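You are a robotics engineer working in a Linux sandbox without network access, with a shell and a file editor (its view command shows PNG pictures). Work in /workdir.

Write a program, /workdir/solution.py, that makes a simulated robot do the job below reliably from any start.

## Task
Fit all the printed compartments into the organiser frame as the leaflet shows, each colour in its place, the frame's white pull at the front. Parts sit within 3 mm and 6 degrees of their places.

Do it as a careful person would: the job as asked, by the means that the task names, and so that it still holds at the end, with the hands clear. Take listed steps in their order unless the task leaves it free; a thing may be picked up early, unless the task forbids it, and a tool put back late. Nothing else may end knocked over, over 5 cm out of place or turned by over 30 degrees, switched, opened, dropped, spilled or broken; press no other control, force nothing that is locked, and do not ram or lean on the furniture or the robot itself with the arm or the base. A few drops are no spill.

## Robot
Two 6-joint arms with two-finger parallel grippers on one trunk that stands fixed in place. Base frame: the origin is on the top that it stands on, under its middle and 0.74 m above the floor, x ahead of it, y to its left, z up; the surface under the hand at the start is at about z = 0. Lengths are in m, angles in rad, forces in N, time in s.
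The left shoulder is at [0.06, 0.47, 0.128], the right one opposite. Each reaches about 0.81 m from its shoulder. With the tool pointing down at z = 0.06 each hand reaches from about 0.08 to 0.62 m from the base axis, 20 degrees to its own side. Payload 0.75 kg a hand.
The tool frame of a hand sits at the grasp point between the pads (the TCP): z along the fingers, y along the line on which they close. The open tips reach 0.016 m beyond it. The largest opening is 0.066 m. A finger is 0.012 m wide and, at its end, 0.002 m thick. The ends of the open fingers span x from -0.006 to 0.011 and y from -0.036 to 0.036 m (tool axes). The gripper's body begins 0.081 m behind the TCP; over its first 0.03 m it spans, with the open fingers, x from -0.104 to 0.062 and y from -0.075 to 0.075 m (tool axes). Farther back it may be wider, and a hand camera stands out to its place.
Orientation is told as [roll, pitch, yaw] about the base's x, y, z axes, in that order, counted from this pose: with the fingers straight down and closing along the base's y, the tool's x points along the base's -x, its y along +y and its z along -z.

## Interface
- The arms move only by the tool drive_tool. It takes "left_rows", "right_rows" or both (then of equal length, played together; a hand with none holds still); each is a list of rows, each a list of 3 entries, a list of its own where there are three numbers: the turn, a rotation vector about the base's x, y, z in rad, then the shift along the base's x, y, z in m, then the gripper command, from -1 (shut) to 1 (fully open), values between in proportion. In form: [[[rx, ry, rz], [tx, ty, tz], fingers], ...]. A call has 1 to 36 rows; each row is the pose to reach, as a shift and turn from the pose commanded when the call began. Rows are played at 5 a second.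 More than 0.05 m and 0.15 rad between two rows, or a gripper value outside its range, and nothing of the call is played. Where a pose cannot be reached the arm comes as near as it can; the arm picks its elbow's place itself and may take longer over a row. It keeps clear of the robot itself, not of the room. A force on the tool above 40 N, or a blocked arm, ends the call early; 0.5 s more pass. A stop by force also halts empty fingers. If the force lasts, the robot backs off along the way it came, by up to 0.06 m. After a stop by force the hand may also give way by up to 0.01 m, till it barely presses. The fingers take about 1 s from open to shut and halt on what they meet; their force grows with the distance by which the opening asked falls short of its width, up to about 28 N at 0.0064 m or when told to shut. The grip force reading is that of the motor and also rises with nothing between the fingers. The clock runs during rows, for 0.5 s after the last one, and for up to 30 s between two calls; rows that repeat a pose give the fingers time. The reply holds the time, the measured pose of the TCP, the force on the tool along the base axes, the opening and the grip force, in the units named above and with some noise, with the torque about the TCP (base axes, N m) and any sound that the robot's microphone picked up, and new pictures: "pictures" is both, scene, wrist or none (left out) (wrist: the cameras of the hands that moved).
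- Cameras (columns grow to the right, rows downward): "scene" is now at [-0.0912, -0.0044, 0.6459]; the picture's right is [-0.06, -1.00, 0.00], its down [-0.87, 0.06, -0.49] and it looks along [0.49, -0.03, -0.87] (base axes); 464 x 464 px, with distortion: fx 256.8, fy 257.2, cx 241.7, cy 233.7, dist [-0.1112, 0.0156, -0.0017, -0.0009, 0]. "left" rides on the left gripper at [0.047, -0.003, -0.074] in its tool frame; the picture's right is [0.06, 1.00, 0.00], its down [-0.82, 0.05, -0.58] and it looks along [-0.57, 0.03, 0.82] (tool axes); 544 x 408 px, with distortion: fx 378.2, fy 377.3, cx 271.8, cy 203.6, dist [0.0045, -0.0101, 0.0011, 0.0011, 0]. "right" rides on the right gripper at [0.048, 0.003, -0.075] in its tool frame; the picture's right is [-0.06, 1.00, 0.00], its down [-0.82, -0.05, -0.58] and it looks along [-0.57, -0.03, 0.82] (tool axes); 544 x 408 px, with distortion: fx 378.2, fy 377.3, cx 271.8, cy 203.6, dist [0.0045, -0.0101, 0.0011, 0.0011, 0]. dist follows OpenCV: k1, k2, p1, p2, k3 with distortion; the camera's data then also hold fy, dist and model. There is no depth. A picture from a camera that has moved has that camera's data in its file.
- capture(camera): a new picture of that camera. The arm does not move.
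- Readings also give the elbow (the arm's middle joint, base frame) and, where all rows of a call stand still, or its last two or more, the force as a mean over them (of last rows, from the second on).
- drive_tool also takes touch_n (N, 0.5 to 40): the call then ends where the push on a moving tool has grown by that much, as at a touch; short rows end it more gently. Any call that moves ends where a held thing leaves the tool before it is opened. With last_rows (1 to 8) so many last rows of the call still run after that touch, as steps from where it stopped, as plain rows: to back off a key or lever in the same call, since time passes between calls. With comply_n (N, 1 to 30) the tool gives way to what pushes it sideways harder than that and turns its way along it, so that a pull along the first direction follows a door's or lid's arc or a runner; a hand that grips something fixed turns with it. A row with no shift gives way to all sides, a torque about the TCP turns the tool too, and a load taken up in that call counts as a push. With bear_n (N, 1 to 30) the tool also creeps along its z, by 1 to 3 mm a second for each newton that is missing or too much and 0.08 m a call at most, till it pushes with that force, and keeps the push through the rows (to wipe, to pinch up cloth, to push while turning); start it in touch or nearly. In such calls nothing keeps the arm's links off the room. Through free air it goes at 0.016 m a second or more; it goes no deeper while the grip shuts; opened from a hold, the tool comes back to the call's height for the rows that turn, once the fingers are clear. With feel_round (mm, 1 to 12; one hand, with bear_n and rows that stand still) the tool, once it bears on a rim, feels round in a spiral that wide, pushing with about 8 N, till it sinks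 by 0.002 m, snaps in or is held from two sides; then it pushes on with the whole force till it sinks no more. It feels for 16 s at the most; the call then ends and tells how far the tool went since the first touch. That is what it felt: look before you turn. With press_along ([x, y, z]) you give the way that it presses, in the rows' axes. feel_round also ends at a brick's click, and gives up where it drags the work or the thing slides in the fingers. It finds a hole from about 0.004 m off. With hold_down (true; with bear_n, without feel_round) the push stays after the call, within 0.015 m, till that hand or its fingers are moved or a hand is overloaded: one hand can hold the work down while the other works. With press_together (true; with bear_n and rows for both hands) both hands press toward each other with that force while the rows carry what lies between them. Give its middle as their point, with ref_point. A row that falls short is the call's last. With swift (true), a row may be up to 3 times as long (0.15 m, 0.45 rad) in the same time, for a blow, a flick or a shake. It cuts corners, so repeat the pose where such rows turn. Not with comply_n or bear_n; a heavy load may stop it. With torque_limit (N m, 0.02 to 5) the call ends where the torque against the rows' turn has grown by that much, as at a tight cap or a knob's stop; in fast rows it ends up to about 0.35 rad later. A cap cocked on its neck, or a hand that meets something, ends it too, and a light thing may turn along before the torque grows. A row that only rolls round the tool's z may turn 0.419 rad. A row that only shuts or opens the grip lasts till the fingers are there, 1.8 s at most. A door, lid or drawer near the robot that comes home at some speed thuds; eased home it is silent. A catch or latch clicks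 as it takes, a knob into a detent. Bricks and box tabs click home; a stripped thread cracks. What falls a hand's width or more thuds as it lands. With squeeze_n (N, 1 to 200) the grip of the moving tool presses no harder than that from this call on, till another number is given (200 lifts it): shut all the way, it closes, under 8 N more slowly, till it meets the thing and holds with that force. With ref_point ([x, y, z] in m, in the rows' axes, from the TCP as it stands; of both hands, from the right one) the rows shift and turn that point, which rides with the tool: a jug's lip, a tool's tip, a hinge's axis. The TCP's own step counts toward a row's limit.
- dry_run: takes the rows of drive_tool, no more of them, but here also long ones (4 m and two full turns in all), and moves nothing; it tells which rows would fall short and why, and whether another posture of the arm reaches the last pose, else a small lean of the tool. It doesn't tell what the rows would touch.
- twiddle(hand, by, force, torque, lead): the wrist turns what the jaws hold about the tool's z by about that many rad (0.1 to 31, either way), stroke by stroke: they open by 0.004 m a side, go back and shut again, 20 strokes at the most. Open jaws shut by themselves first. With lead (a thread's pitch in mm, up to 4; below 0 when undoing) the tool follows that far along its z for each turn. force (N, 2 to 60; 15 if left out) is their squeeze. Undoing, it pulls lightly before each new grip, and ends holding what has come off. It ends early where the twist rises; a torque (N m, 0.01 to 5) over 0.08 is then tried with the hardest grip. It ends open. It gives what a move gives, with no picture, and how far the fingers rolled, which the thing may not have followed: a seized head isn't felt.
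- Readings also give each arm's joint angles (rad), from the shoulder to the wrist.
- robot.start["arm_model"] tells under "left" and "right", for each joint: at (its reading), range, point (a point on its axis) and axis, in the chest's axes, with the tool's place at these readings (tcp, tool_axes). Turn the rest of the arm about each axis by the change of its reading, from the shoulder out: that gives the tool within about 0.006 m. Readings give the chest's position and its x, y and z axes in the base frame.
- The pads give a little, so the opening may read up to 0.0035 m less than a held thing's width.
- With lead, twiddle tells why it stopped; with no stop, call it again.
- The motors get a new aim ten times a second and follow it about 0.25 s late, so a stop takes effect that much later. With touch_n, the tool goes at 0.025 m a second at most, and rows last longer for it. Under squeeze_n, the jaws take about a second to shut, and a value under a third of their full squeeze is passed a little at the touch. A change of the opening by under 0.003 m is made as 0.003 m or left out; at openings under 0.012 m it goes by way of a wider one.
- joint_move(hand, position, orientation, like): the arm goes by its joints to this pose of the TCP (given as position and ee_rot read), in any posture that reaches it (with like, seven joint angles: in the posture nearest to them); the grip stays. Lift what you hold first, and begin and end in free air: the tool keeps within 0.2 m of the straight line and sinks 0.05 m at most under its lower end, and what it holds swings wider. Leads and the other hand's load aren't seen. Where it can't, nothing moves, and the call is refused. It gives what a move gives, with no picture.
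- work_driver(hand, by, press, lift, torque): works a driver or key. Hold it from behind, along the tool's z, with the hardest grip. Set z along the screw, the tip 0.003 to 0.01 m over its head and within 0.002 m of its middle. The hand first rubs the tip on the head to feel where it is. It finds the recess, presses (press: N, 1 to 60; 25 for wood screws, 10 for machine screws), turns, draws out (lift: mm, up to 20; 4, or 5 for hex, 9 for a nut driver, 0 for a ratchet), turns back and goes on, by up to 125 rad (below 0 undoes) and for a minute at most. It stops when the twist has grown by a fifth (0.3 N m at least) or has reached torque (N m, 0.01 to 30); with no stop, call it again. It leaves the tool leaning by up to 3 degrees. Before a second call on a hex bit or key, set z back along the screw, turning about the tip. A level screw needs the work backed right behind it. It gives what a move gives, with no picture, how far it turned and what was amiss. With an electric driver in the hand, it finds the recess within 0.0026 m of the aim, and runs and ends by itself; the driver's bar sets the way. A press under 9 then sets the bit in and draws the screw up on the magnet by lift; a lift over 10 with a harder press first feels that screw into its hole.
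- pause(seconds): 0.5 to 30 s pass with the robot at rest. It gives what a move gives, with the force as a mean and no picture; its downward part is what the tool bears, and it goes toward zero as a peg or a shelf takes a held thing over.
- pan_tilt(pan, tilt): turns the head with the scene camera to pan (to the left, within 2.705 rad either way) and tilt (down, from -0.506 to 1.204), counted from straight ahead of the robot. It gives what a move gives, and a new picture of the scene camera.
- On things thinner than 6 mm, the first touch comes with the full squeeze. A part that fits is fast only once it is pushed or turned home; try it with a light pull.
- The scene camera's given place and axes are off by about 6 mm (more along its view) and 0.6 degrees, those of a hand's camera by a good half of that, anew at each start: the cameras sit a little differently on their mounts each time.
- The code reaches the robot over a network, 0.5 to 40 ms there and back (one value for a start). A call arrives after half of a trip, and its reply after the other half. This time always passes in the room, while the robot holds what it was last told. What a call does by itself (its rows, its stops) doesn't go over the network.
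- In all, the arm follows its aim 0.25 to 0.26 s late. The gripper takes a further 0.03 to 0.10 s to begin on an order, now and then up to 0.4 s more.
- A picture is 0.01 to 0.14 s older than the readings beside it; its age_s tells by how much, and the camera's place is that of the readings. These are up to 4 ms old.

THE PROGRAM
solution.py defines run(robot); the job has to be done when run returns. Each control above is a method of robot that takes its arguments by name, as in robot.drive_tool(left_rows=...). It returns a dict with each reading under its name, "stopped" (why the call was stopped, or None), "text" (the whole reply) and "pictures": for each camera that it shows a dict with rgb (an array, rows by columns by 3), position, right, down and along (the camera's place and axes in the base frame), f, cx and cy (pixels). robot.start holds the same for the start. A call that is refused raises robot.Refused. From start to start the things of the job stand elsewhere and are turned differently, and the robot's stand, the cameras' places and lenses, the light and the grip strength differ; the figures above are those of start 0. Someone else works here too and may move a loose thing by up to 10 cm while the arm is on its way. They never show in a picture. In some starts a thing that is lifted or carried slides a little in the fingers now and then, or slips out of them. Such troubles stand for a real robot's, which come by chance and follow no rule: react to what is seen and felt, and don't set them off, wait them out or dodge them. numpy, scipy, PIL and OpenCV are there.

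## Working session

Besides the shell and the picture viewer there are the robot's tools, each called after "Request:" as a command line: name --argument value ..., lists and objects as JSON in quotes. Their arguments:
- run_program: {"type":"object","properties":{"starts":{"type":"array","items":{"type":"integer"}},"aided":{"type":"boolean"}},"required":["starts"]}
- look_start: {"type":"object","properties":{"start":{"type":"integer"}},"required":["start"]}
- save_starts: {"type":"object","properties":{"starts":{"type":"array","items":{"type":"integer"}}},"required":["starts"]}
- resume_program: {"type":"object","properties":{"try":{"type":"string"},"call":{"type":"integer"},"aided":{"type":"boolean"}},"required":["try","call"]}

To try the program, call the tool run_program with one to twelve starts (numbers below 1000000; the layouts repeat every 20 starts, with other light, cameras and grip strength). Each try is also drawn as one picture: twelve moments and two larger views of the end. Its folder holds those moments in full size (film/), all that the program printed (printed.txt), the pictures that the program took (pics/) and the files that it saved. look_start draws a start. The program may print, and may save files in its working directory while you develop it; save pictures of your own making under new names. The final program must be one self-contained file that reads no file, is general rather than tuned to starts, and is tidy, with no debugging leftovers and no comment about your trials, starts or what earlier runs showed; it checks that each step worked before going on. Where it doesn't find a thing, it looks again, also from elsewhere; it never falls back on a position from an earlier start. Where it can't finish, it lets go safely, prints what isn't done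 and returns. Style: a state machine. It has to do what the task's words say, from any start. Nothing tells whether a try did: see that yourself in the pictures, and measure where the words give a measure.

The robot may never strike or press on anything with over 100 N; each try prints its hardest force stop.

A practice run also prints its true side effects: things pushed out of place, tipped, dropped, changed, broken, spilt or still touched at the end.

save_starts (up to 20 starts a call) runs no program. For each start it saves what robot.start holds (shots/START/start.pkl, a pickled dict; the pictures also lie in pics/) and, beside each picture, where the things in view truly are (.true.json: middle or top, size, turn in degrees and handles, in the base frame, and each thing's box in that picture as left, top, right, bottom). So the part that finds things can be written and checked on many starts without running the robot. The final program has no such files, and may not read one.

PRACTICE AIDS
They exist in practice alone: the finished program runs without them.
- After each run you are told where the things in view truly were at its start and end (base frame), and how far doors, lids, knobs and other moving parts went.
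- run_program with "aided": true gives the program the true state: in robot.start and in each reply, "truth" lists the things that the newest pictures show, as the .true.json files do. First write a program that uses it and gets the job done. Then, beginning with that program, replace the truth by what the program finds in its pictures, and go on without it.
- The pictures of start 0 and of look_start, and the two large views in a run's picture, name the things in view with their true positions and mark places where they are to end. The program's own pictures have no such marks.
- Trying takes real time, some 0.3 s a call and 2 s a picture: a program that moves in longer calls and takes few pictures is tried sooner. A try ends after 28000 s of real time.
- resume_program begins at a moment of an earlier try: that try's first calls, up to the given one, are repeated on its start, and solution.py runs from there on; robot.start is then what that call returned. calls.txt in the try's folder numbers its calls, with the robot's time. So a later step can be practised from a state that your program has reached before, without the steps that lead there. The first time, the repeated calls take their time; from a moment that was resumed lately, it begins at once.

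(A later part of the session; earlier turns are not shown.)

View /workdir/dev/a.png

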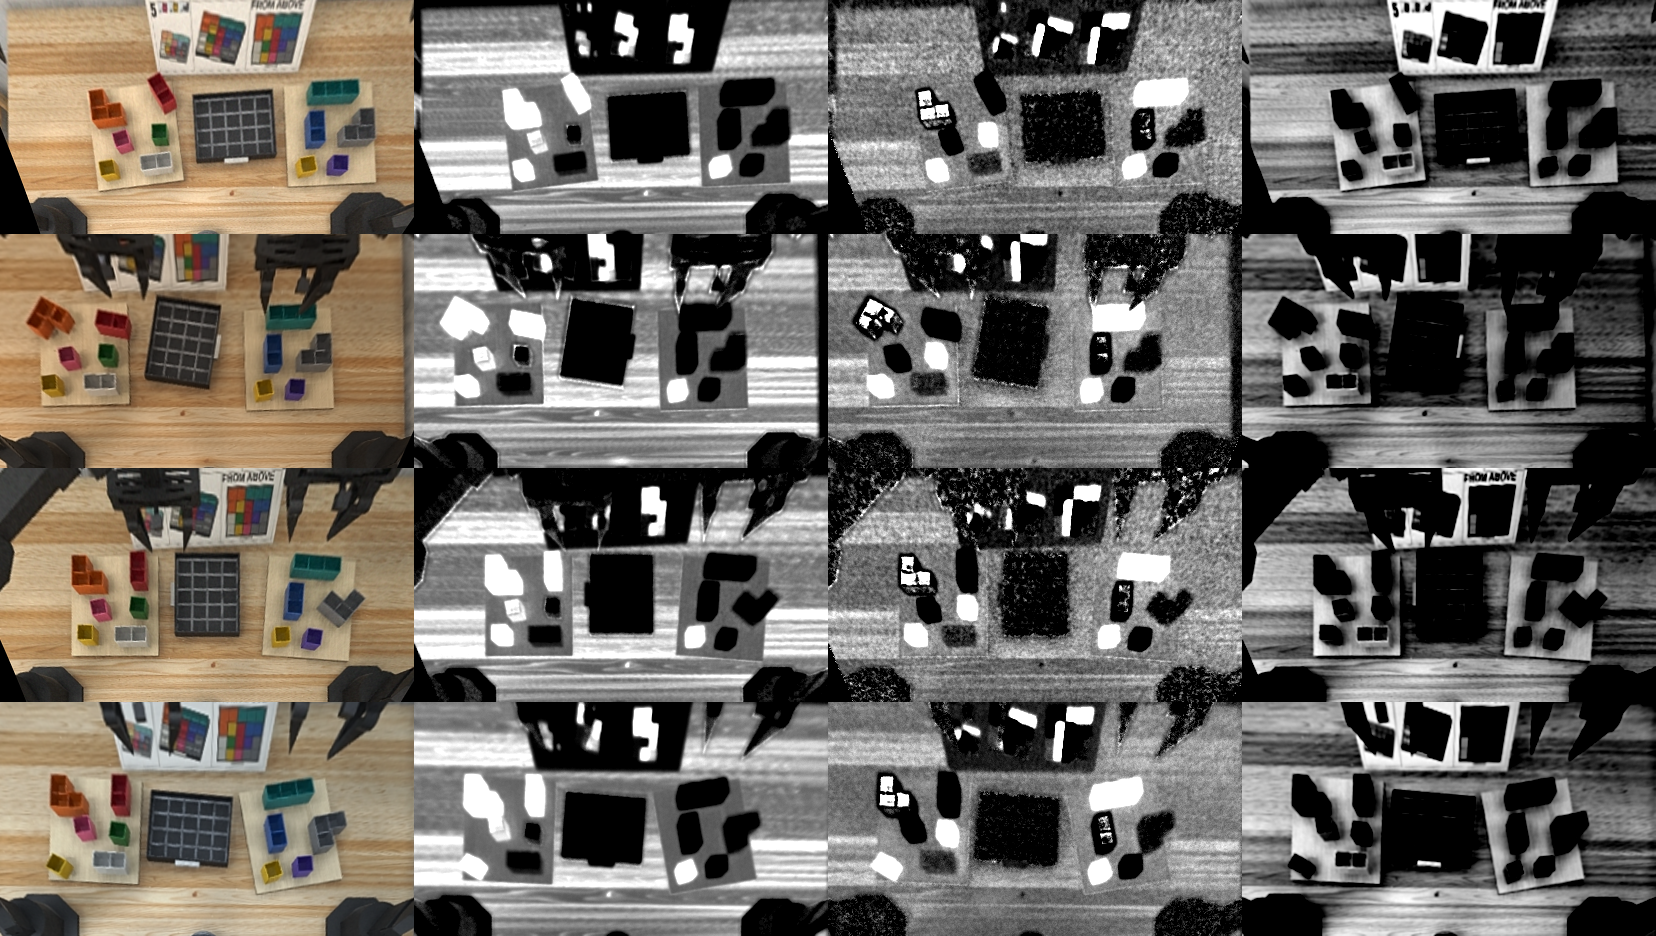

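```bash
cd /workdir && ls -la . dev runs && cat dev/base.py && cat solution.py
```

```text
.:
total 36
drwxr-xr-x  7 agent agent 4096 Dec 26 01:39 .
drwxr-xr-x 22 root  root  4096 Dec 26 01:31 ..
drwxr-xr-x  2 agent agent 4096 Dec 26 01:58 dev
drwxr-xr-x  2 agent agent 4096 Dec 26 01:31 pics
drwxr-xr-x  7 agent agent 4096 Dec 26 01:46 runs
drwxr-xr-x 22 agent agent 4096 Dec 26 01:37 shots
-rw-r--r--  1 agent agent 4773 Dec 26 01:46 solution.py
drwxr-xr-x  3 agent agent 4096 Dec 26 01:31 start0

dev:
total 11316
drwxr-xr-x 2 agent agent    4096 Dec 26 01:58 .
drwxr-xr-x 7 agent agent    4096 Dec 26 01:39 ..
-rw-r--r-- 1 agent agent 2443051 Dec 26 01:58 a.png
-rw-r--r-- 1 agent agent 2981858 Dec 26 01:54 b.png
-rw-r--r-- 1 agent agent    2496 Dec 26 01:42 base.py
-rw-r--r-- 1 agent agent    8232 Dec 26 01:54 calib.py
-rw-r--r-- 1 agent agent    1251 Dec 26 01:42 kin0.py
-rw-r--r-- 1 agent agent     864 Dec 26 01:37 mont.py
-rw-r--r-- 1 agent agent 2955514 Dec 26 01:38 mont0.png
-rw-r--r-- 1 agent agent 3149549 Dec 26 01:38 mont1.png
-rw-r--r-- 1 agent agent     950 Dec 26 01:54 t1.py
-rw-r--r-- 1 agent agent    2917 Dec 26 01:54 t2.py
-rw-r--r-- 1 agent agent     349 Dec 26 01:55 t3.py
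-rw-r--r-- 1 agent agent    2171 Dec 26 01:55 t4.py
-rw-r--r-- 1 agent agent    1335 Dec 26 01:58 t5.py

runs:
total 28
drwxr-xr-x 7 agent agent 4096 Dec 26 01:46 .
drwxr-xr-x 7 agent agent 4096 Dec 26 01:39 ..
drwxr-xr-x 3 agent agent 4096 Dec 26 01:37 002_start1
drwxr-xr-x 3 agent agent 4096 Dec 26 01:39 003_start2
drwxr-xr-x 4 agent agent 4096 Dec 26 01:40 004_start0
drwxr-xr-x 4 agent agent 4096 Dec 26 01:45 005_start0
drwxr-xr-x 4 agent agent 4096 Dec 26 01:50 006_start0
import numpy as np, pickle, time
from scipy.spatial.transform import Rotation as Rot
R0=np.diag([-1.,1,-1])
def ee(r): return Rot.from_euler('xyz',r).as_matrix()@R0
def rz(a): return Rot.from_euler('z',a).as_matrix()
class Bot:
    def __init__(s,robot):
        s.r=robot; s.last=robot.start; s.log=[]
        s.cmd={h:[np.array(s.last[h+'_position']),ee(s.last[h+'_ee_rot']),1.0] for h in('left','right')}
    def rec(s,tag,rep):
        s.last=rep
        s.log.append(dict(tag=tag,rep=rep,cmd={h:[c[0].copy(),c[1].copy(),c[2]] for h,c in s.cmd.items()}))
        return rep
    def go(s,h,p=None,R=None,g=None,step=0.03,hold=2,tag='',**kw):
        p0,R_0,g0=s.cmd[h]
        p=p0 if p is None else np.array(p,float); R=R_0 if R is None else R; g=g0 if g is None else g
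        rv=Rot.from_matrix(R@R_0.T).as_rotvec(); d=p-p0
        n=max(1,int(np.ceil(np.linalg.norm(d)/step)),int(np.ceil(np.linalg.norm(rv)/0.13)))
        rows=[[list(map(float,rv*k/n)),list(map(float,d*k/n)),g] for k in range(1,n+1)]
        rows+=[rows[-1]]*hold
        rep=s.r.drive_tool(**{h+'_rows':rows},**kw)
        s.cmd[h]=[p,R,g]
        print(tag,h,'t',rep['time'],'err',np.round((np.array(rep[h+'_position'])-p)*1000,1),np.round(np.degrees(Rot.from_matrix(ee(rep[h+'_ee_rot'])@R.T).as_rotvec()),2),'F',rep[h+'_contact_force'],'w',rep[h+'_width'],rep['stopped'])
        return s.rec(tag,rep)
    def cap(s,cam,tag=''):
        return s.rec(tag,s.r.capture(camera=cam))
    def save(s): pickle.dump(s.log,open('log.pkl','wb'))
def ry(a): return Rot.from_rotvec([0,a,0]).as_matrix()
def rx(a): return Rot.from_rotvec([a,0,0]).as_matrix()
TOOL=np.array([[0,0,1],[0,1,0],[-1,0,0.]])
def fk(h,q):
    s=1 if h=='right' else -1
    R=rz(s*q[0])@ry(q[1]); p=np.array([.06,-s*.47,.128])+R@[.05955,0,.3]
    R=R@ry(q[2]-np.pi/2); p=p+R@[.3,0,0]
    R=R@rx(s*q[3])@ry(q[4])@rx(s*q[5])
    return p+R@[.1997,0,0],R@TOOL
def ik(h,p,R):
    s=1 if h=='right' else -1
    w=p-.1997*R[:,2]-[.06,-s*.47,.128]
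    a=np.arctan2(w[1],w[0]); r=np.hypot(w[0],w[1]); d=np.hypot(r,w[2])
    L=np.hypot(.05955,.3); b=np.arctan2(.05955,.3)
    if d>L+.3: return None
    q2=np.arctan2(r,w[2])-np.arccos((L*L+d*d-.09)/(2*L*d))-b
    q3=np.pi-np.arccos((L*L+.09-d*d)/(.6*L))+b
    M=(rz(a)@ry(q2+q3-np.pi/2)).T@R@TOOL.T
    q5=np.arccos(np.clip(M[0,0],-1,1)); q4=np.arctan2(M[1,0],-M[2,0]); q6=np.arctan2(M[0,1],M[0,2])
    return np.array([s*a,q2,q3,s*q4,q5,s*q6])
def q6(rep,h): return np.delete(np.array(rep[h+'_joint angles']),2)
import numpy as np, pickle, time
from scipy.spatial.transform import Rotation as Rot
R0=np.diag([-1.,1,-1])
def ee(r): return Rot.from_euler('xyz',r).as_matrix()@R0
def rz(a): return Rot.from_euler('z',a).as_matrix()
class Bot:
    def __init__(s,robot):
        s.r=robot; s.last=robot.start; s.log=[]
        s.cmd={h:[np.array(s.last[h+'_position']),ee(s.last[h+'_ee_rot']),1.0] for h in('left','right')}
    def rec(s,tag,rep):
        s.last=rep
        s.log.append(dict(tag=tag,rep=rep,cmd={h:[c[0].copy(),c[1].copy(),c[2]] for h,c in s.cmd.items()}))
        return rep
    def go(s,h,p=None,R=None,g=None,step=0.03,hold=2,tag='',**kw):
        p0,R_0,g0=s.cmd[h]
        p=p0 if p is None else np.array(p,float); R=R_0 if R is None else R; g=g0 if g is None else g
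        rv=Rot.from_matrix(R@R_0.T).as_rotvec(); d=p-p0
        n=max(1,int(np.ceil(np.linalg.norm(d)/step)),int(np.ceil(np.linalg.norm(rv)/0.13)))
        rows=[[list(map(float,rv*k/n)),list(map(float,d*k/n)),g] for k in range(1,n+1)]
        rows+=[rows[-1]]*hold
        rep=s.r.drive_tool(**{h+'_rows':rows},**kw)
        s.cmd[h]=[p,R,g]
        print(tag,h,'t',rep['time'],'err',np.round((np.array(rep[h+'_position'])-p)*1000,1),np.round(np.degrees(Rot.from_matrix(ee(rep[h+'_ee_rot'])@R.T).as_rotvec()),2),'F',rep[h+'_contact_force'],'w',rep[h+'_width'],rep['stopped'])
        return s.rec(tag,rep)
    def cap(s,cam,tag=''):
        return s.rec(tag,s.r.capture(camera=cam))
    def save(s): pickle.dump(s.log,open('log.pkl','wb'))
def ry(a): return Rot.from_rotvec([0,a,0]).as_matrix()
def rx(a): return Rot.from_rotvec([a,0,0]).as_matrix()
TOOL=np.array([[0,0,1],[0,1,0],[-1,0,0.]])
def fk(h,q):
    s=1 if h=='right' else -1
    R=rz(s*q[0])@ry(q[1]); p=np.array([.06,-s*.47,.128])+R@[.05955,0,.3]
    R=R@ry(q[2]-np.pi/2); p=p+R@[.3,0,0]
    R=R@rx(s*q[3])@ry(q[4])@rx(s*q[5])
    return p+R@[.1997,0,0],R@TOOL
def ik(h,p,R):
    s=1 if h=='right' else -1
    w=p-.1997*R[:,2]-[.06,-s*.47,.128]
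    a=np.arctan2(w[1],w[0]); r=np.hypot(w[0],w[1]); d=np.hypot(r,w[2])
    L=np.hypot(.05955,.3); b=np.arctan2(.05955,.3)
    if d>L+.3: return None
    q2=np.arctan2(r,w[2])-np.arccos((L*L+d*d-.09)/(2*L*d))-b
    q3=np.pi-np.arccos((L*L+.09-d*d)/(.6*L))+b
    M=(rz(a)@ry(q2+q3-np.pi/2)).T@R@TOOL.T
    q5=np.arccos(np.clip(M[0,0],-1,1)); q4=np.arctan2(M[1,0],-M[2,0]); q6=np.arctan2(M[0,1],M[0,2])
    return np.array([s*a,q2,q3,s*q4,q5,s*q6])
def q6(rep,h): return np.delete(np.array(rep[h+'_joint angles']),2)
def run(robot):
    b=Bot(robot); D=np.radians
    t=time.time()
    b.go('left',[0.3,0.3,0.25],R0)
    # frame views
    for p,R in [([0.33,-0.08,0.2],ry(.3)@R0),([0.36,-0.06,0.12],ry(.4)@R0),([0.28,-0.06,0.09],R0),([0.33,-0.12,0.09],rz(D(45))@R0),([0.36,-0.12,0.09],rz(D(90))@R0),
                ([0.38,-0.1,0.13],rz(D(140))@R0),([0.38,-0.1,0.13],rz(D(45))@R0),([0.38,-0.1,0.13],rz(D(-45))@R0),([0.38,-0.06,0.1],rz(D(-90))@R0),([0.38,-0.02,0.1],rx(.4)@rz(D(-90))@R0),([0.3,-0.13,0.06],R0)]:
        b.go('right',p,R,pictures='wrist',tag='frame')
    b.go('right',[0.3,-0.15,0.12],R0)
    side=rz(D(-90))@ry(-.96)@R0
    b.go('left',[0.3,0.06,0.2],side)
    for name,p,yaw in [('yellow',[0.229,-0.265],7),('blue',[0.338,-0.284],-28)]:
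        R=rz(D(yaw))@R0
        b.go('right',p+[0.12],R,pictures='wrist',tag=name)
        b.go('right',p+[0.075],R,pictures='wrist',tag=name,step=.015)
        b.go('right',p+[0.042],R,pictures='wrist',tag=name,step=.01)
        b.go('right',g=-1,hold=5,pictures='wrist',tag=name+'grip')
        b.go('right',p+[0.2],R)
        b.go('right',[0.3,-0.05,0.215],R0,pictures='wrist',tag=name+'held'); b.cap('left','side')
        b.go('right',[0.3,-0.05,0.215],rz(D(90))@R0,pictures='wrist',tag=name+'held'); b.cap('left','side')
        b.go('right',[0.3,-0.05,0.25],rx(.6)@rz(D(90))@R0); b.cap('left','under')
        b.go('right',p+[0.15],R)
        b.go('right',p+[0.046],R,step=.02)
        b.go('right',g=1,hold=3)
        b.go('right',p+[0.15],R)
    b.go('right',[0.3,-0.06,0.19],R0); b.cap('left','fingers')
    b.go('right',[0.3,-0.06,0.19],rz(D(90))@R0); b.cap('left','fingers')
    for g in (0.3,-0.2,-0.6,-0.9):
        b.go('right',g=g,hold=3,pictures='wrist',tag='open'); 
    b.cap('left','fingers')
    b.go('left',[0.3,0.3,0.25],R0)
    b.go('right',[0.382,-0.1605,0.1],R0,g=0.2)
    b.go('right',[0.382,-0.1605,0.028],R0,step=.012,pictures='wrist',tag='wall')
    b.go('right',g=-1,hold=5,pictures='wrist',tag='wall')
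    c=np.array([0.322,-0.06,0.03])
    b.go('right',c+[0,-.1155,0],R0,step=.012)
    for a in (-15,-30,-45):
        b.go('right',c+rz(D(a))@[0,-.1155,0],rz(D(a))@R0,step=.012)
    b.go('right',g=0,hold=3,pictures='both')
    b.go('right',b.cmd['right'][0]+[0,0,.12])
    print(time.time()-t)
    b.save()
```

```bash
cd /workdir && cat dev/calib.py && cat dev/t2.py && cat dev/t5.py
```

```text
# geometry calibration: bundle fit of camera poses and shape parameters to image edges
import pickle,cv2,numpy as np,sys
from scipy.spatial.transform import Rotation as Rot
from scipy.optimize import least_squares
from scipy.ndimage import map_coordinates
def pose(R,p):
    T=np.eye(4);T[:3,:3]=R;T[:3,3]=p;return T
inv=np.linalg.inv
rz=lambda a:Rot.from_rotvec([0,0,a]).as_matrix()
def ex(v): return pose(Rot.from_rotvec(v[:3]).as_matrix(),v[3:])
def camT(p):
    R=np.array([p['right'],p['down'],p['along']]).T; u,s,v=np.linalg.svd(R); return pose(u@v,p['position'])
def proj(p,T,P):
    Q=P@T[:3,:3].T+T[:3,3]; x=Q[:,0]/Q[:,2];y=Q[:,1]/Q[:,2];k=p['dist'];r=x*x+y*y;g=1+k[0]*r+k[1]*r*r
    return np.c_[p['f']*(x*g+2*k[2]*x*y+k[3]*(r+2*x*x))+p['cx'],p['fy']*(y*g+k[2]*(r+2*y*y)+2*k[3]*x*y)+p['cy']]
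def fmask(w=0.066):
    m=np.zeros((408,544),'u1')
    cv2.fillPoly(m,[np.array([[0,180],[143,136],[158,175],[80,408],[0,408]]),np.array([[544,160],[403,120],[396,165],[488,408],[544,408]])],1)
    return m
def seg(a,b,n):
    t=(np.arange(n)+.5)/n; return np.array(a)+t[:,None]*(np.array(b)-np.array(a))
def frame_edges(g):
    P=[];D=[];I=[];K=[]
    for i in range(5):
        for j in range(4):
            c=np.array([(i-2)*45,(j-1.5)*45,0])
            for k in range(4):
                R=rz(k*np.pi/2); n=R[:,0]; d=R[:,1]
                for kind,off,z in((0,22.5-g['rb'],g['fz']),(1,22.5-g['rt'],g['fz']+g['rh'])):
                    pts=c+n*off+seg(-d*15,d*15,5)+[0,0,z]
                    P+=list(pts);D+=[d]*5;I+=[n]*5;K+=[kind]*5
    for k in range(4):
        R=rz(k*np.pi/2); n=R[:,0]; d=R[:,1]; a,b=(g['hx'],g['hy']) if k%2==0 else (g['hy'],g['hx']); b=110 if k%2 else 88
        for kind,off,z in((2,a,g['bz']),(3,a,g['sz']),(4,a-g['oc'],28)):
            pts=n*off+seg(-d*b,d*b,30)+[0,0,z]
            P+=list(pts);D+=[d]*30;I+=[n]*30;K+=[kind]*30
    return np.array(P)/1000,np.array(D),np.array(I),np.array(K)
def frame_vis(P,N,K,c):
    v=c-P; v/=np.linalg.norm(v,axis=1)[:,None]
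    a=(v*N).sum(1); 
    top=P+v*((0.028-P[:,2])/v[:,2])[:,None]
    clear=(abs(top[:,0])<.112)&(abs(top[:,1])<.0895)
    slope=v[:,2]-a
    return ((K==0)&clear&(slope>.3))|((K==1)&clear&(slope<-.05)&(abs(P[:,0])<.11)&(abs(P[:,1])<.088))|((K==2)&(a>.1)&(abs(P[:,0])>.045))|((K==3)&(a<-.05)&(a>-v[:,2]*.5)&(abs(P[:,0])>.045))|((K==4)&(a<-v[:,2]*1.1)&(abs(P[:,0])>.045))
def part_edges(g,nx):
    P=[];D=[];I=[];K=[]
    H=[g['w']/2+(nx-1)*22.5,g['w']/2];H0=[22+(nx-1)*22.5,22]
    for k in range(4):
        R=rz(k*np.pi/2); n=R[:,0]; d=R[:,1]; a=H[k%2]; b=H0[1-k%2]-5
        for kind,off,z in((0,a,38),(1,a-g['t'],38),(2,a,g['foot']),(3,a-g['t'],g['floor'])):
            P+=list(n*off+seg(-d*b,d*b,16)+[0,0,z]);D+=[d]*16;I+=[n]*16;K+=[kind]*16
    for s in(1,-1):
        for i in range(nx-1):
            n=np.array([s,0,0.]);d=np.array([0,1.,0])
            P+=list(n*g['dt']/2+seg(-d*16,d*16,16)+[(i-(nx-2)/2)*45,0,g['dz']]);D+=[d]*16;I+=[n]*16;K+=[4]*16
    return np.array(P)/1000,np.array(D),np.array(I),np.array(K)
def part_vis(nx):
    def f(P,N,K,c):
        v=c-P; v/=np.linalg.norm(v,axis=1)[:,None]; a=(v*N).sum(1)
        top=P+v*((0.038-P[:,2])/v[:,2])[:,None]
        clear=(abs(top[:,0])<.0185+(nx-1)*.0225)&(abs(top[:,1])<.0185)
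        return ((K==0)&(a<-.02))|(K==1)|((K==2)&(a>.08))|((K==3)&clear&(nx==1))|((K==4)&clear)
    return f
def match(pic,T,P,D,N,K,vis,W,mask,pol):
    im=cv2.GaussianBlur(np.sqrt(pic['rgb'].astype('f4')),(0,0),.7)
    uv=proj(pic,T,P); t=proj(pic,T,P+D*1e-4)-uv; t/=np.linalg.norm(t,axis=1)[:,None]; n=np.c_[-t[:,1],t[:,0]]
    n*=np.sign(((proj(pic,T,P+N*1e-4)-uv)*n).sum(1))[:,None]
    ok=vis(P,N,K,inv(T)[:3,3])&(uv[:,0]>3)&(uv[:,0]<540)&(uv[:,1]>3)&(uv[:,1]<404)&((P@T[2,:3]+T[2,3])>.02)
    i=np.where(ok)[0]; i=i[mask[uv[i,1].astype(int),uv[i,0].astype(int)]==0]
    s=np.arange(-W-1,W+1.01,.25)
    pr=0
    for k in(-2,0,2):
        q=(uv[i,None]+s[None,:,None]*n[i,None]+k*t[i,None]).astype('f4'); pr=pr+cv2.remap(im,q[...,0],q[...,1],cv2.INTER_CUBIC,borderMode=cv2.BORDER_REPLICATE)/3
    g=pr[:,8:]-pr[:,:-8]; s=s[4:-4]; p=pol[K[i]]
    r=np.where(p[:,None]==0,np.linalg.norm(g,axis=2),g.sum(2)*p[:,None]/1.73)
    pk=np.zeros_like(r); pk[:,1:-1]=r[:,1:-1]*((r[:,1:-1]>=r[:,2:])&(r[:,1:-1]>=r[:,:-2]))
    j=(pk*np.exp(-.5*(s/W/1.2)**2)).argmax(1); a=np.arange(len(i)); good=(pk[a,j]>.35); j=np.clip(j,1,len(s)-2)
    off=s[j]+.25*.5*(r[a,j-1]-r[a,j+1])/(r[a,j-1]-2*r[a,j]+r[a,j+1]-1e-9)
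    return i[good],(uv[i]+off[:,None]*n[i])[good],n[i][good]
def bundle(items,g,free,fix_first=5):
    for it,W in enumerate([20,14,10,7,5,3,3,2,2,2]):
        for I in items:
            P,D,N,K=I['edges'](g); I['m']=match(I['pic'],I['T'],P,D,N,K,I['vis'],W,I['mask'],I['pol'])
            i,q,n=I['m']
            r=least_squares(lambda v:np.r_[((proj(I['pic'],I['T']@ex(v),P[i])-q)*n).sum(1),v[:3]*W*W*.3],np.zeros(6),loss='cauchy',f_scale=W/4,x_scale=[1,1,1,.1,.1,.1]); I['T']=I['T']@ex(r.x)
        if it<fix_first: continue
        # linearised joint step
        A=[];b=[]
        for k,I in enumerate(items):
            i,q,n=I['m']; P=I['edges'](g)[0][i]; f=lambda T,P:((proj(I['pic'],T,P)-q)*n).sum(1)
            r0=f(I['T'],P); J=np.zeros((len(i),len(free)+6*len(items)))
            for a,name in enumerate(free): J[:,a]=(f(I['T'],I['edges']({**g,name:g[name]+.01})[0][i])-r0)/.01
            for a in range(6): J[:,len(free)+6*k+a]=(f(I['T']@ex(np.eye(6)[a]*1e-5),P)-r0)/1e-5
            w=1/np.sqrt(1+(r0/.6)**2); A.append(J*w[:,None]);b.append(-r0*w); I['r']=r0
        A=np.vstack(A);b=np.concatenate(b); H=A.T@A+1e-2*np.eye(A.shape[1]); x=np.linalg.solve(H,A.T@b)
        for a,name in enumerate(free): g[name]+=x[a]
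        for k,I in enumerate(items): I['T']=I['T']@ex(x[len(free)+6*k:][:6])
    print({k:round(float(v),2) for k,v in g.items()},np.round(np.sqrt(np.diag(inv(H))[:len(free)])*.5,2))
def draw(items,g,name):
    ims=[]
    for I in items:
        im=cv2.resize((255*(I['pic']['rgb']/255.)**.7).astype('u1'),None,fx=1.5,fy=1.5); P,D,N,K=I['edges'](g); v=I['vis'](P,N,K,inv(I['T'])[:3,3])
        for u,k in zip(proj(I['pic'],I['T'],P[v]),K[v]):
            if abs(u).max()<2000: cv2.circle(im,tuple(((u+.5)*1.5-.5).round().astype(int)),1,[(255,0,0),(0,255,0),(0,0,255),(255,0,255),(0,255,255)][k],-1)
        ims.append(im)
    ims+=[ims[0]*0]*6
    cv2.imwrite(name,np.vstack([np.hstack(ims[2*k:2*k+2]) for k in range(2)])[...,::-1])
R0=np.diag([-1.,1,-1])
def report(items):
    for I in items:
        Ct=I['W']@inv(I['T']); Cr=camT(I['pic']); rep=I['rep']
        Tr=pose(Rot.from_euler('xyz',rep['right_ee_rot']).as_matrix()@R0,rep['right_position']); Tt=Ct@inv(Cr)@Tr
        E=inv(Tr)@Tt
        print(I['k'],len(I['r']),'med %.2f'%np.median(abs(I['r'])),'base dp',np.round((Tt-Tr)[:3,3]*1000,1),'dr',np.round(np.degrees(Rot.from_matrix(Tt[:3,:3]@Tr[:3,:3].T).as_rotvec()),2),'tool dp',np.round(E[:3,3]*1000,1),'dr',np.round(np.degrees(Rot.from_matrix(E[:3,:3]).as_rotvec()),2),np.round(np.delete(rep['right_joint angles'],2),2))
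if __name__=='__main__':
    L=pickle.load(open('runs/006_start0/log.pkl','rb'))
    W=pose(rz(-np.pi/2),[.382,-.045,0]); items=[]
    for k in range(1,12):
        pic=L[k]['rep']['pictures']['right']
        items.append(dict(k=k,rep=L[k]['rep'],W=W,pic=pic,T=inv(camT(pic))@W,edges=frame_edges,vis=frame_vis,mask=fmask(),pol=np.array([1,1,1,1,1])))
    g=dict(rb=3.8,rt=.4,rh=3.6,fz=8,hx=118,hy=95.5,bz=2,sz=25.5,oc=2)
    bundle(items,g,['rb','rt','rh','bz','hx','hy','sz','oc']); report(items); draw([items[k] for k in(0,3,6,10)],g,'dev/a.png')
    items=[]
    for k,nx,p,y in [(14,1,[.229,-.265],7),(15,1,[.229,-.265],7),(16,1,[.229,-.265],7),(30,2,[.338,-.284],-28),(31,2,[.338,-.284],-28),(14,2,[.338,-.284],-28),(29,3,[.438,-.354],-91)]:
        pic=L[k]['rep']['pictures']['right']; W=pose(rz(np.radians(y)),p+[.009])
        items.append(dict(k=k,rep=L[k]['rep'],W=W,pic=pic,T=inv(camT(pic))@W,edges=lambda g,nx=nx:part_edges(g,nx),vis=part_vis(nx),mask=fmask(),pol=np.array([0,1,0,0,-1])))
    g=dict(w=44,t=2,foot=4,floor=6.5,dt=3,dz=30)
    bundle(items,g,['w','t','foot','floor','dt','dz']); report(items); draw([items[k] for k in(1,2,3,6)],g,'dev/b.png')

    # profiles across the walls
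import pickle,cv2,numpy as np,sys
sys.path.insert(0,'dev')
from calib import *
MOUNT={'left':pose(np.array([[.06,-.816,-.5745],[.998,.049,.0345],[0,-.576,.8177]]),[.0478,-.0029,-.0755]),'right':pose(np.array([[-.06,-.816,-.5745],[.998,-.049,-.0345],[0,-.576,.8177]]),[.0481,.0028,-.0745])}
for M in MOUNT.values():
    u,s,v=np.linalg.svd(M[:3,:3]);M[:3,:3]=u@v
def edges(g,w):
    P=[];D=[];N=[]
    for s in(1,-1):
        for a,b,n,c in(([g['xa'],g['t'],16],[g['xa']+g['sa']*40,g['t']+g['so']*40,-24],[1,1,0],14),([g['xb'],g['y'],16],[g['xb']-g['sb']*60,g['y']+g['si']*60,-44],[-1,-1,0],14),([g['xa'],g['y'],16],[g['xb'],g['y'],16],[0,-1,1],8)):
            a=(np.array(a)+[0,w*500,0])*[1,s,1];b=(np.array(b)+[0,w*500,0])*[1,s,1]
            P+=list(seg(a+(b-a)*.1,b-(b-a)*.1,c));D+=[(b-a)/np.linalg.norm(b-a)]*c;N+=[np.array(n)*[1,s,1]]*c
    return np.array(P)/1000,np.array(D),np.array(N,float),np.zeros(len(P),int)
g=dict(xa=8,xb=-2.5,t=1.2,y=0,sa=.29,so=.44,sb=.37,si=.087)
items=[]
for s in range(20):
    d=pickle.load(open(f'shots/{s}/start.pkl','rb'))
    for h in('left','right'): items.append(dict(pics=[(d['pictures'][h],.066)],h=h,v=np.zeros(3),s=s))
L=pickle.load(open('runs/006_start0/log.pkl','rb'))
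items.append(dict(pics=[(L[k]['rep']['pictures']['right'],L[k]['rep']['right_width']) for k in(14,29,48,49,50)],h='right',v=np.zeros(3),s=0))
vis=lambda P,N,K,c:np.ones(len(P),bool)
def T(I,v=None):
    M=MOUNT[I['h']].copy(); M[:3,3]+=I['v'] if v is None else v; return inv(M)
for it,W in enumerate([30,20,12,8,5,4,3,3,2,2,2]):
    for I in items:
        I['m']=[match(p,T(I),*edges(g,w),vis,W,np.zeros((408,544)),np.array([1])) for p,w in I['pics']]
        I['f']=lambda g,v,I=I:np.concatenate([((proj(p,T(I,v),edges(g,w)[0][i])-q)*n).sum(1) for (p,w),(i,q,n) in zip(I['pics'],I['m'])])
        I['v']=least_squares(lambda v:np.r_[I['f'](g,v),v/.003],I['v'],loss='cauchy',f_scale=W/4,x_scale=.001).x
    if it<2: continue
    ks=list(g); A=[];b=[]
    for k,I in enumerate(items):
        r=I['f'](g,I['v']); J=np.zeros((len(r),len(ks)+3*len(items)))
        for a,n in enumerate(ks): J[:,a]=(I['f']({**g,n:g[n]+1e-3},I['v'])-r)/1e-3
        for a in range(3): J[:,len(ks)+3*k+a]=(I['f'](g,I['v']+np.eye(3)[a]*1e-5)-r)/1e-2
        w=1/np.sqrt(1+(r/1.)**2); A.append(J*w[:,None]); b.append(-r*w); I['r']=r
        J=np.zeros((3,J.shape[1])); J[:,len(ks)+3*k:][:,:3]=np.eye(3)/2; A.append(J); b.append(-I['v']*1000/2)
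    A=np.vstack(A);b=np.concatenate(b); x=np.linalg.lstsq(A,b)[0]
    for a,n in enumerate(ks): g[n]+=x[a]
    for k,I in enumerate(items): I['v']=I['v']+x[len(ks)+3*k:][:3]/1000
print({k:round(float(v),3) for k,v in g.items()})
for I in items: print(I['s'],I['h'],np.round(I['v']*1000,1),len(I['r']),np.round(np.median(abs(I['r'])),2),end=' | ')
for h in MOUNT: print(h,np.mean([I['v'] for I in items if I['h']==h],0)*1000,np.std([I['v'] for I in items if I['h']==h],0)*1000)
import pickle,cv2,numpy as np,sys,json
sys.path.insert(0,'dev')
from calib import *
import base
X,Y=np.meshgrid(np.arange(.75,.05,-.003),np.arange(.62,-.62,-.003),indexing='ij')
ims=[]
for s in (10,2,18,4):
    d=pickle.load(open(f'shots/{s}/start.pkl','rb')); p=d['pictures']['scene']
    u=proj(p,inv(camT(p)),np.c_[X.ravel(),Y.ravel(),X.ravel()*0+.005]).astype('f4').reshape(*X.shape,2)
    im=cv2.remap(p['rgb'],u[...,0],u[...,1],cv2.INTER_CUBIC)
    l=np.log(cv2.GaussianBlur(im,(0,0),.7).astype('f4')+6); a=l[...,0]-l[...,2]; b=l[...,1]-(l[...,0]+l[...,2])/2
    m=l.mean(2)>4.8; a0,b0=np.median(a[m]),np.median(b[m])
    g=lambda x:np.repeat(np.clip(128+x,0,255).astype('u1')[...,None],3,2)
    ims.append(np.hstack([im,g((a-a0)*500),g((b-b0)*3000),g((l.mean(2)-np.median(l.mean(2)[m]))*400)]))
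cv2.imwrite('dev/a.png',np.vstack(ims)[...,::-1])
np.set_printoptions(linewidth=200,suppress=True,precision=0)
L=pickle.load(open('runs/006_start0/log.pkl','rb'))
for h in('right','left'):
  prev=None;rows=[]
  for l in L[:54]:
    r=l['rep']; qc=base.ik(h,*l['cmd'][h][:2]); qr=base.ik(h,np.array(r[h+'_position']),base.ee(r[h+'_ee_rot']))
    if prev is not None: rows.append((qr-prev,qr-qc,qr))
    prev=qr
  d,e,q=map(np.array,zip(*rows))
  for j in range(6): print(h,j,'+',e[d[:,j]>.02,j]*1000,'\n     -',e[d[:,j]<-.02,j]*1000)
```

View /workdir/start0/pics/000_scene.png

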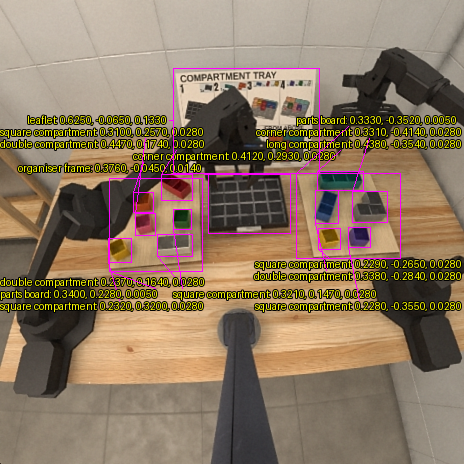

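```bash
cd /workdir && ls runs/006_start0 runs/006_start0/pics | head -120 && cat runs/006_start0/calls.txt | cut -c1-160 | head -80 && cat shots/0/pics/*scene*.true.json | head -c 2500
```

```text
runs/006_start0:
calls.txt
film
film.png
log.pkl
pics
printed.txt
solution.py

runs/006_start0/pics:
000_left.json
000_left.png
000_right.json
000_right.png
000_scene.json
000_scene.png
002_right.json
002_right.png
004_right.json
004_right.png
005_right.json
005_right.png
006_right.json
006_right.png
008_right.json
008_right.png
009_right.json
009_right.png
010_right.json
010_right.png
012_right.json
012_right.png
013_right.json
013_right.png
015_right.json
015_right.png
016_right.json
016_right.png
021_right.json
021_right.png
022_right.json
022_right.png
023_right.json
023_right.png
025_right.json
025_right.png
027_right.json
027_right.png
029_left.json
029_left.png
030_right.json
030_right.png
031_left.json
031_left.png
034_left.json
034_left.png
040_right.json
040_right.png
042_right.json
042_right.png
043_right.json
043_right.png
044_right.json
044_right.png
047_right.json
047_right.png
048_left.json
048_left.png
049_right.json
049_right.png
051_left.json
051_left.png
053_left.json
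053_left.png
061_left.json
061_left.png
064_left.json
064_left.png
065_right.json
065_right.png
066_right.json
066_right.png
067_right.json
067_right.png
069_right.json
069_right.png
070_left.json
070_left.png
074_right.json
074_right.png
075_right.json
075_right.png
081_right.json
081_right.png
081_scene.json
081_scene.png
1 3.1 s drive_tool
2 5.7 s drive_tool
3 7.2 s drive_tool
4 8.9 s drive_tool
5 11.3 s drive_tool
6 13.6 s drive_tool
7 15.9 s drive_tool
8 19.5 s drive_tool
9 23.0 s drive_tool
10 25.3 s drive_tool
11 27.1 s drive_tool
12 30.6 s drive_tool
13 32.1 s drive_tool
14 35.9 s drive_tool
15 37.8 s drive_tool
16 39.3 s drive_tool
17 41.0 s drive_tool
18 43.2 s drive_tool
19 45.3 s drive_tool
20 47.8 s drive_tool
21 47.9 s capture
22 51.4 s drive_tool
23 51.4 s capture
24 53.3 s drive_tool
25 53.4 s capture
26 56.7 s drive_tool
27 58.8 s drive_tool
28 60.5 s drive_tool
29 62.2 s drive_tool
30 64.2 s drive_tool
31 65.7 s drive_tool
32 67.4 s drive_tool
33 69.6 s drive_tool
34 71.7 s drive_tool
35 74.2 s drive_tool
36 74.2 s capture
37 77.8 s drive_tool
38 77.8 s capture
39 79.7 s drive_tool
40 79.7 s capture
41 84.1 s drive_tool
42 86.2 s drive_tool
43 87.9 s drive_tool
44 89.6 s drive_tool
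45 92.2 s drive_tool
46 92.2 s capture
47 95.7 s drive_tool
48 95.7 s capture
49 97.4 s drive_tool
50 99.4 s drive_tool
51 100.9 s drive_tool
52 102.4 s drive_tool
53 102.5 s capture
54 106.2 s drive_tool
55 109.7 s drive_tool
56 112.0 s drive_tool
57 114.3 s drive_tool
58 116.5 s drive_tool
59 118.0 s drive_tool
60 119.5 s drive_tool
61 121.1 s drive_tool
62 122.8 s drive_tool
63 124.5 s drive_tool
{"time_s": 0.0, "things": [{"name": "organiser frame", "centre": [0.376, -0.045, 0.014], "size": [0.236, 0.203, 0.028], "yaw": -90.0, "tilt": 0, "foot_top_z": [0.0, 0.028], "box": [208, 174, 290, 233]}, {"name": "corner compartment", "centre": [0.412, 0.293, 0.028], "size": [0.089, 0.089, 0.038], "yaw": 2.0, "tilt": 0, "foot_top_z": [0.009, 0.047], "box": [133, 192, 153, 212]}, {"name": "long compartment", "centre": [0.438, -0.354, 0.028], "size": [0.134, 0.044, 0.038], "yaw": -91.0, "tilt": 0, "foot_top_z": [0.009, 0.047], "box": [317, 171, 363, 190]}, {"name": "square compartment", "centre": [0.229, -0.265, 0.028], "size": [0.044, 0.044, 0.038], "yaw": -83.0, "tilt": 0, "foot_top_z": [0.009, 0.047], "box": [318, 228, 340, 249]}, {"name": "double compartment", "centre": [0.447, 0.174, 0.028], "size": [0.044, 0.089, 0.038], "yaw": 142.0, "tilt": 0, "foot_top_z": [0.009, 0.047], "box": [161, 174, 192, 200]}, {"name": "double compartment", "centre": [0.338, -0.284, 0.028], "size": [0.089, 0.044, 0.038], "yaw": -28.0, "tilt": 0, "foot_top_z": [0.009, 0.047], "box": [315, 190, 338, 223]}, {"name": "double compartment", "centre": [0.237, 0.164, 0.028], "size": [0.044, 0.089, 0.038], "yaw": 2.0, "tilt": 0, "foot_top_z": [0.009, 0.047], "box": [157, 234, 192, 256]}, {"name": "square compartment", "centre": [0.321, 0.147, 0.028], "size": [0.044, 0.044, 0.038], "yaw": -94.0, "tilt": 0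, "foot_top_z": [0.009, 0.047], "box": [173, 209, 191, 229]}, {"name": "square compartment", "centre": [0.228, -0.355, 0.028], "size": [0.044, 0.044, 0.038], "yaw": -96.0, "tilt": 0, "foot_top_z": [0.009, 0.047], "box": [348, 227, 370, 247]}, {"name": "corner compartment", "centre": [0.331, -0.414, 0.028], "size": [0.089, 0.089, 0.038], "yaw": -91.0, "tilt": 0, "foot_top_z": [0.009, 0.047], "box": [352, 191, 387, 222]}, {"name": "square compartment", "centre": [0.232, 0.32, 0.028], "size": [0.044, 0.044, 0.038], "yaw": 28.0, "tilt": 0, "foot_top_z": [0.009, 0.047], "box": [108, 238, 131, 262]}, {"name": "square compartment", "centre": [0.31, 0.257, 0.028], "size": [0.044, 0.044, 0.038], "yaw": -78.0, "tilt": 0, "foot_top_z": [0.009, 0.047], "box": [135, 213, 155, 235]}, {"name": "parts board", "centre": [0.333, -0.352, 0.005], "size": [0.26, 0.3, 0.009], "yaw": -91.0, "tilt": 0, "foot_top_z": [0.0, 0.009], "box": [296, 173, 400, 258]}, {"name": "parts board", "centre": [0.34, 0.228, 0.005], "size": [0.26, 0.3, 0.009], "yaw": -88.0, "tilt": 0, "foot_top_z": [0.0, 0.009], "box": [109, 17
```

```bash
cd /workdir && cat > dev/t6.py <<'E'
import pickle,cv2,numpy as np
L=pickle.load(open('runs/006_start0/log.pkl','rb'))
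for k,l in enumerate(L): print(k,l['tag'],list(l['rep'].get('pictures',{})),end=' | ')
ks=[1,3,14,15,16,17,19,30,32,34,3,11]
ims=[]
for k in ks:
    p=L[k]['rep'].get('pictures',{})
    im=p['right']['rgb'].copy() if 'right' in p else np.zeros((408,544,3),'u1')
    cv2.putText(im,str(k),(10,30),0,1,(255,0,0),2); ims.append(im)
cv2.imwrite('dev/a.png',np.vstack([np.hstack(ims[3*i:3*i+3]) for i in range(4)])[...,::-1])
E
python dev/t6.py
```

```text
0  [] | 1 frame ['right'] | 2 frame ['right'] | 3 frame ['right'] | 4 frame ['right'] | 5 frame ['right'] | 6 frame ['right'] | 7 frame ['right'] | 8 frame ['right'] | 9 frame ['right'] | 10 frame ['right'] | 11 frame ['right'] | 12  [] | 13  [] | 14 yellow ['right'] | 15 yellow ['right'] | 16 yellow ['right'] | 17 yellowgrip ['right'] | 18  [] | 19 yellowheld ['right'] | 20 side ['left'] | 21 yellowheld ['right'] | 22 side ['left'] | 23  [] | 24 under ['left'] | 25  [] | 26  [] | 27  [] | 28  [] | 29 blue ['right'] | 30 blue ['right'] | 31 blue ['right'] | 32 bluegrip ['right'] | 33  [] | 34 blueheld ['right'] | 35 side ['left'] | 36 blueheld ['right'] | 37 side ['left'] | 38  [] | 39 under ['left'] | 40  [] | 41  [] | 42  [] | 43  [] | 44  [] | 45 fingers ['left'] | 46  [] | 47 fingers ['left'] | 48 open ['right'] | 49 open ['right'] | 50 open ['right'] | 51 open ['right'] | 52 fingers ['left'] | 53  [] | 54  [] | 55 wall ['right'] | 56 wall ['right'] | 57  [] | 58  [] | 59  [] | 60  [] | 61  ['scene', 'right'] | 62  [] | 
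```

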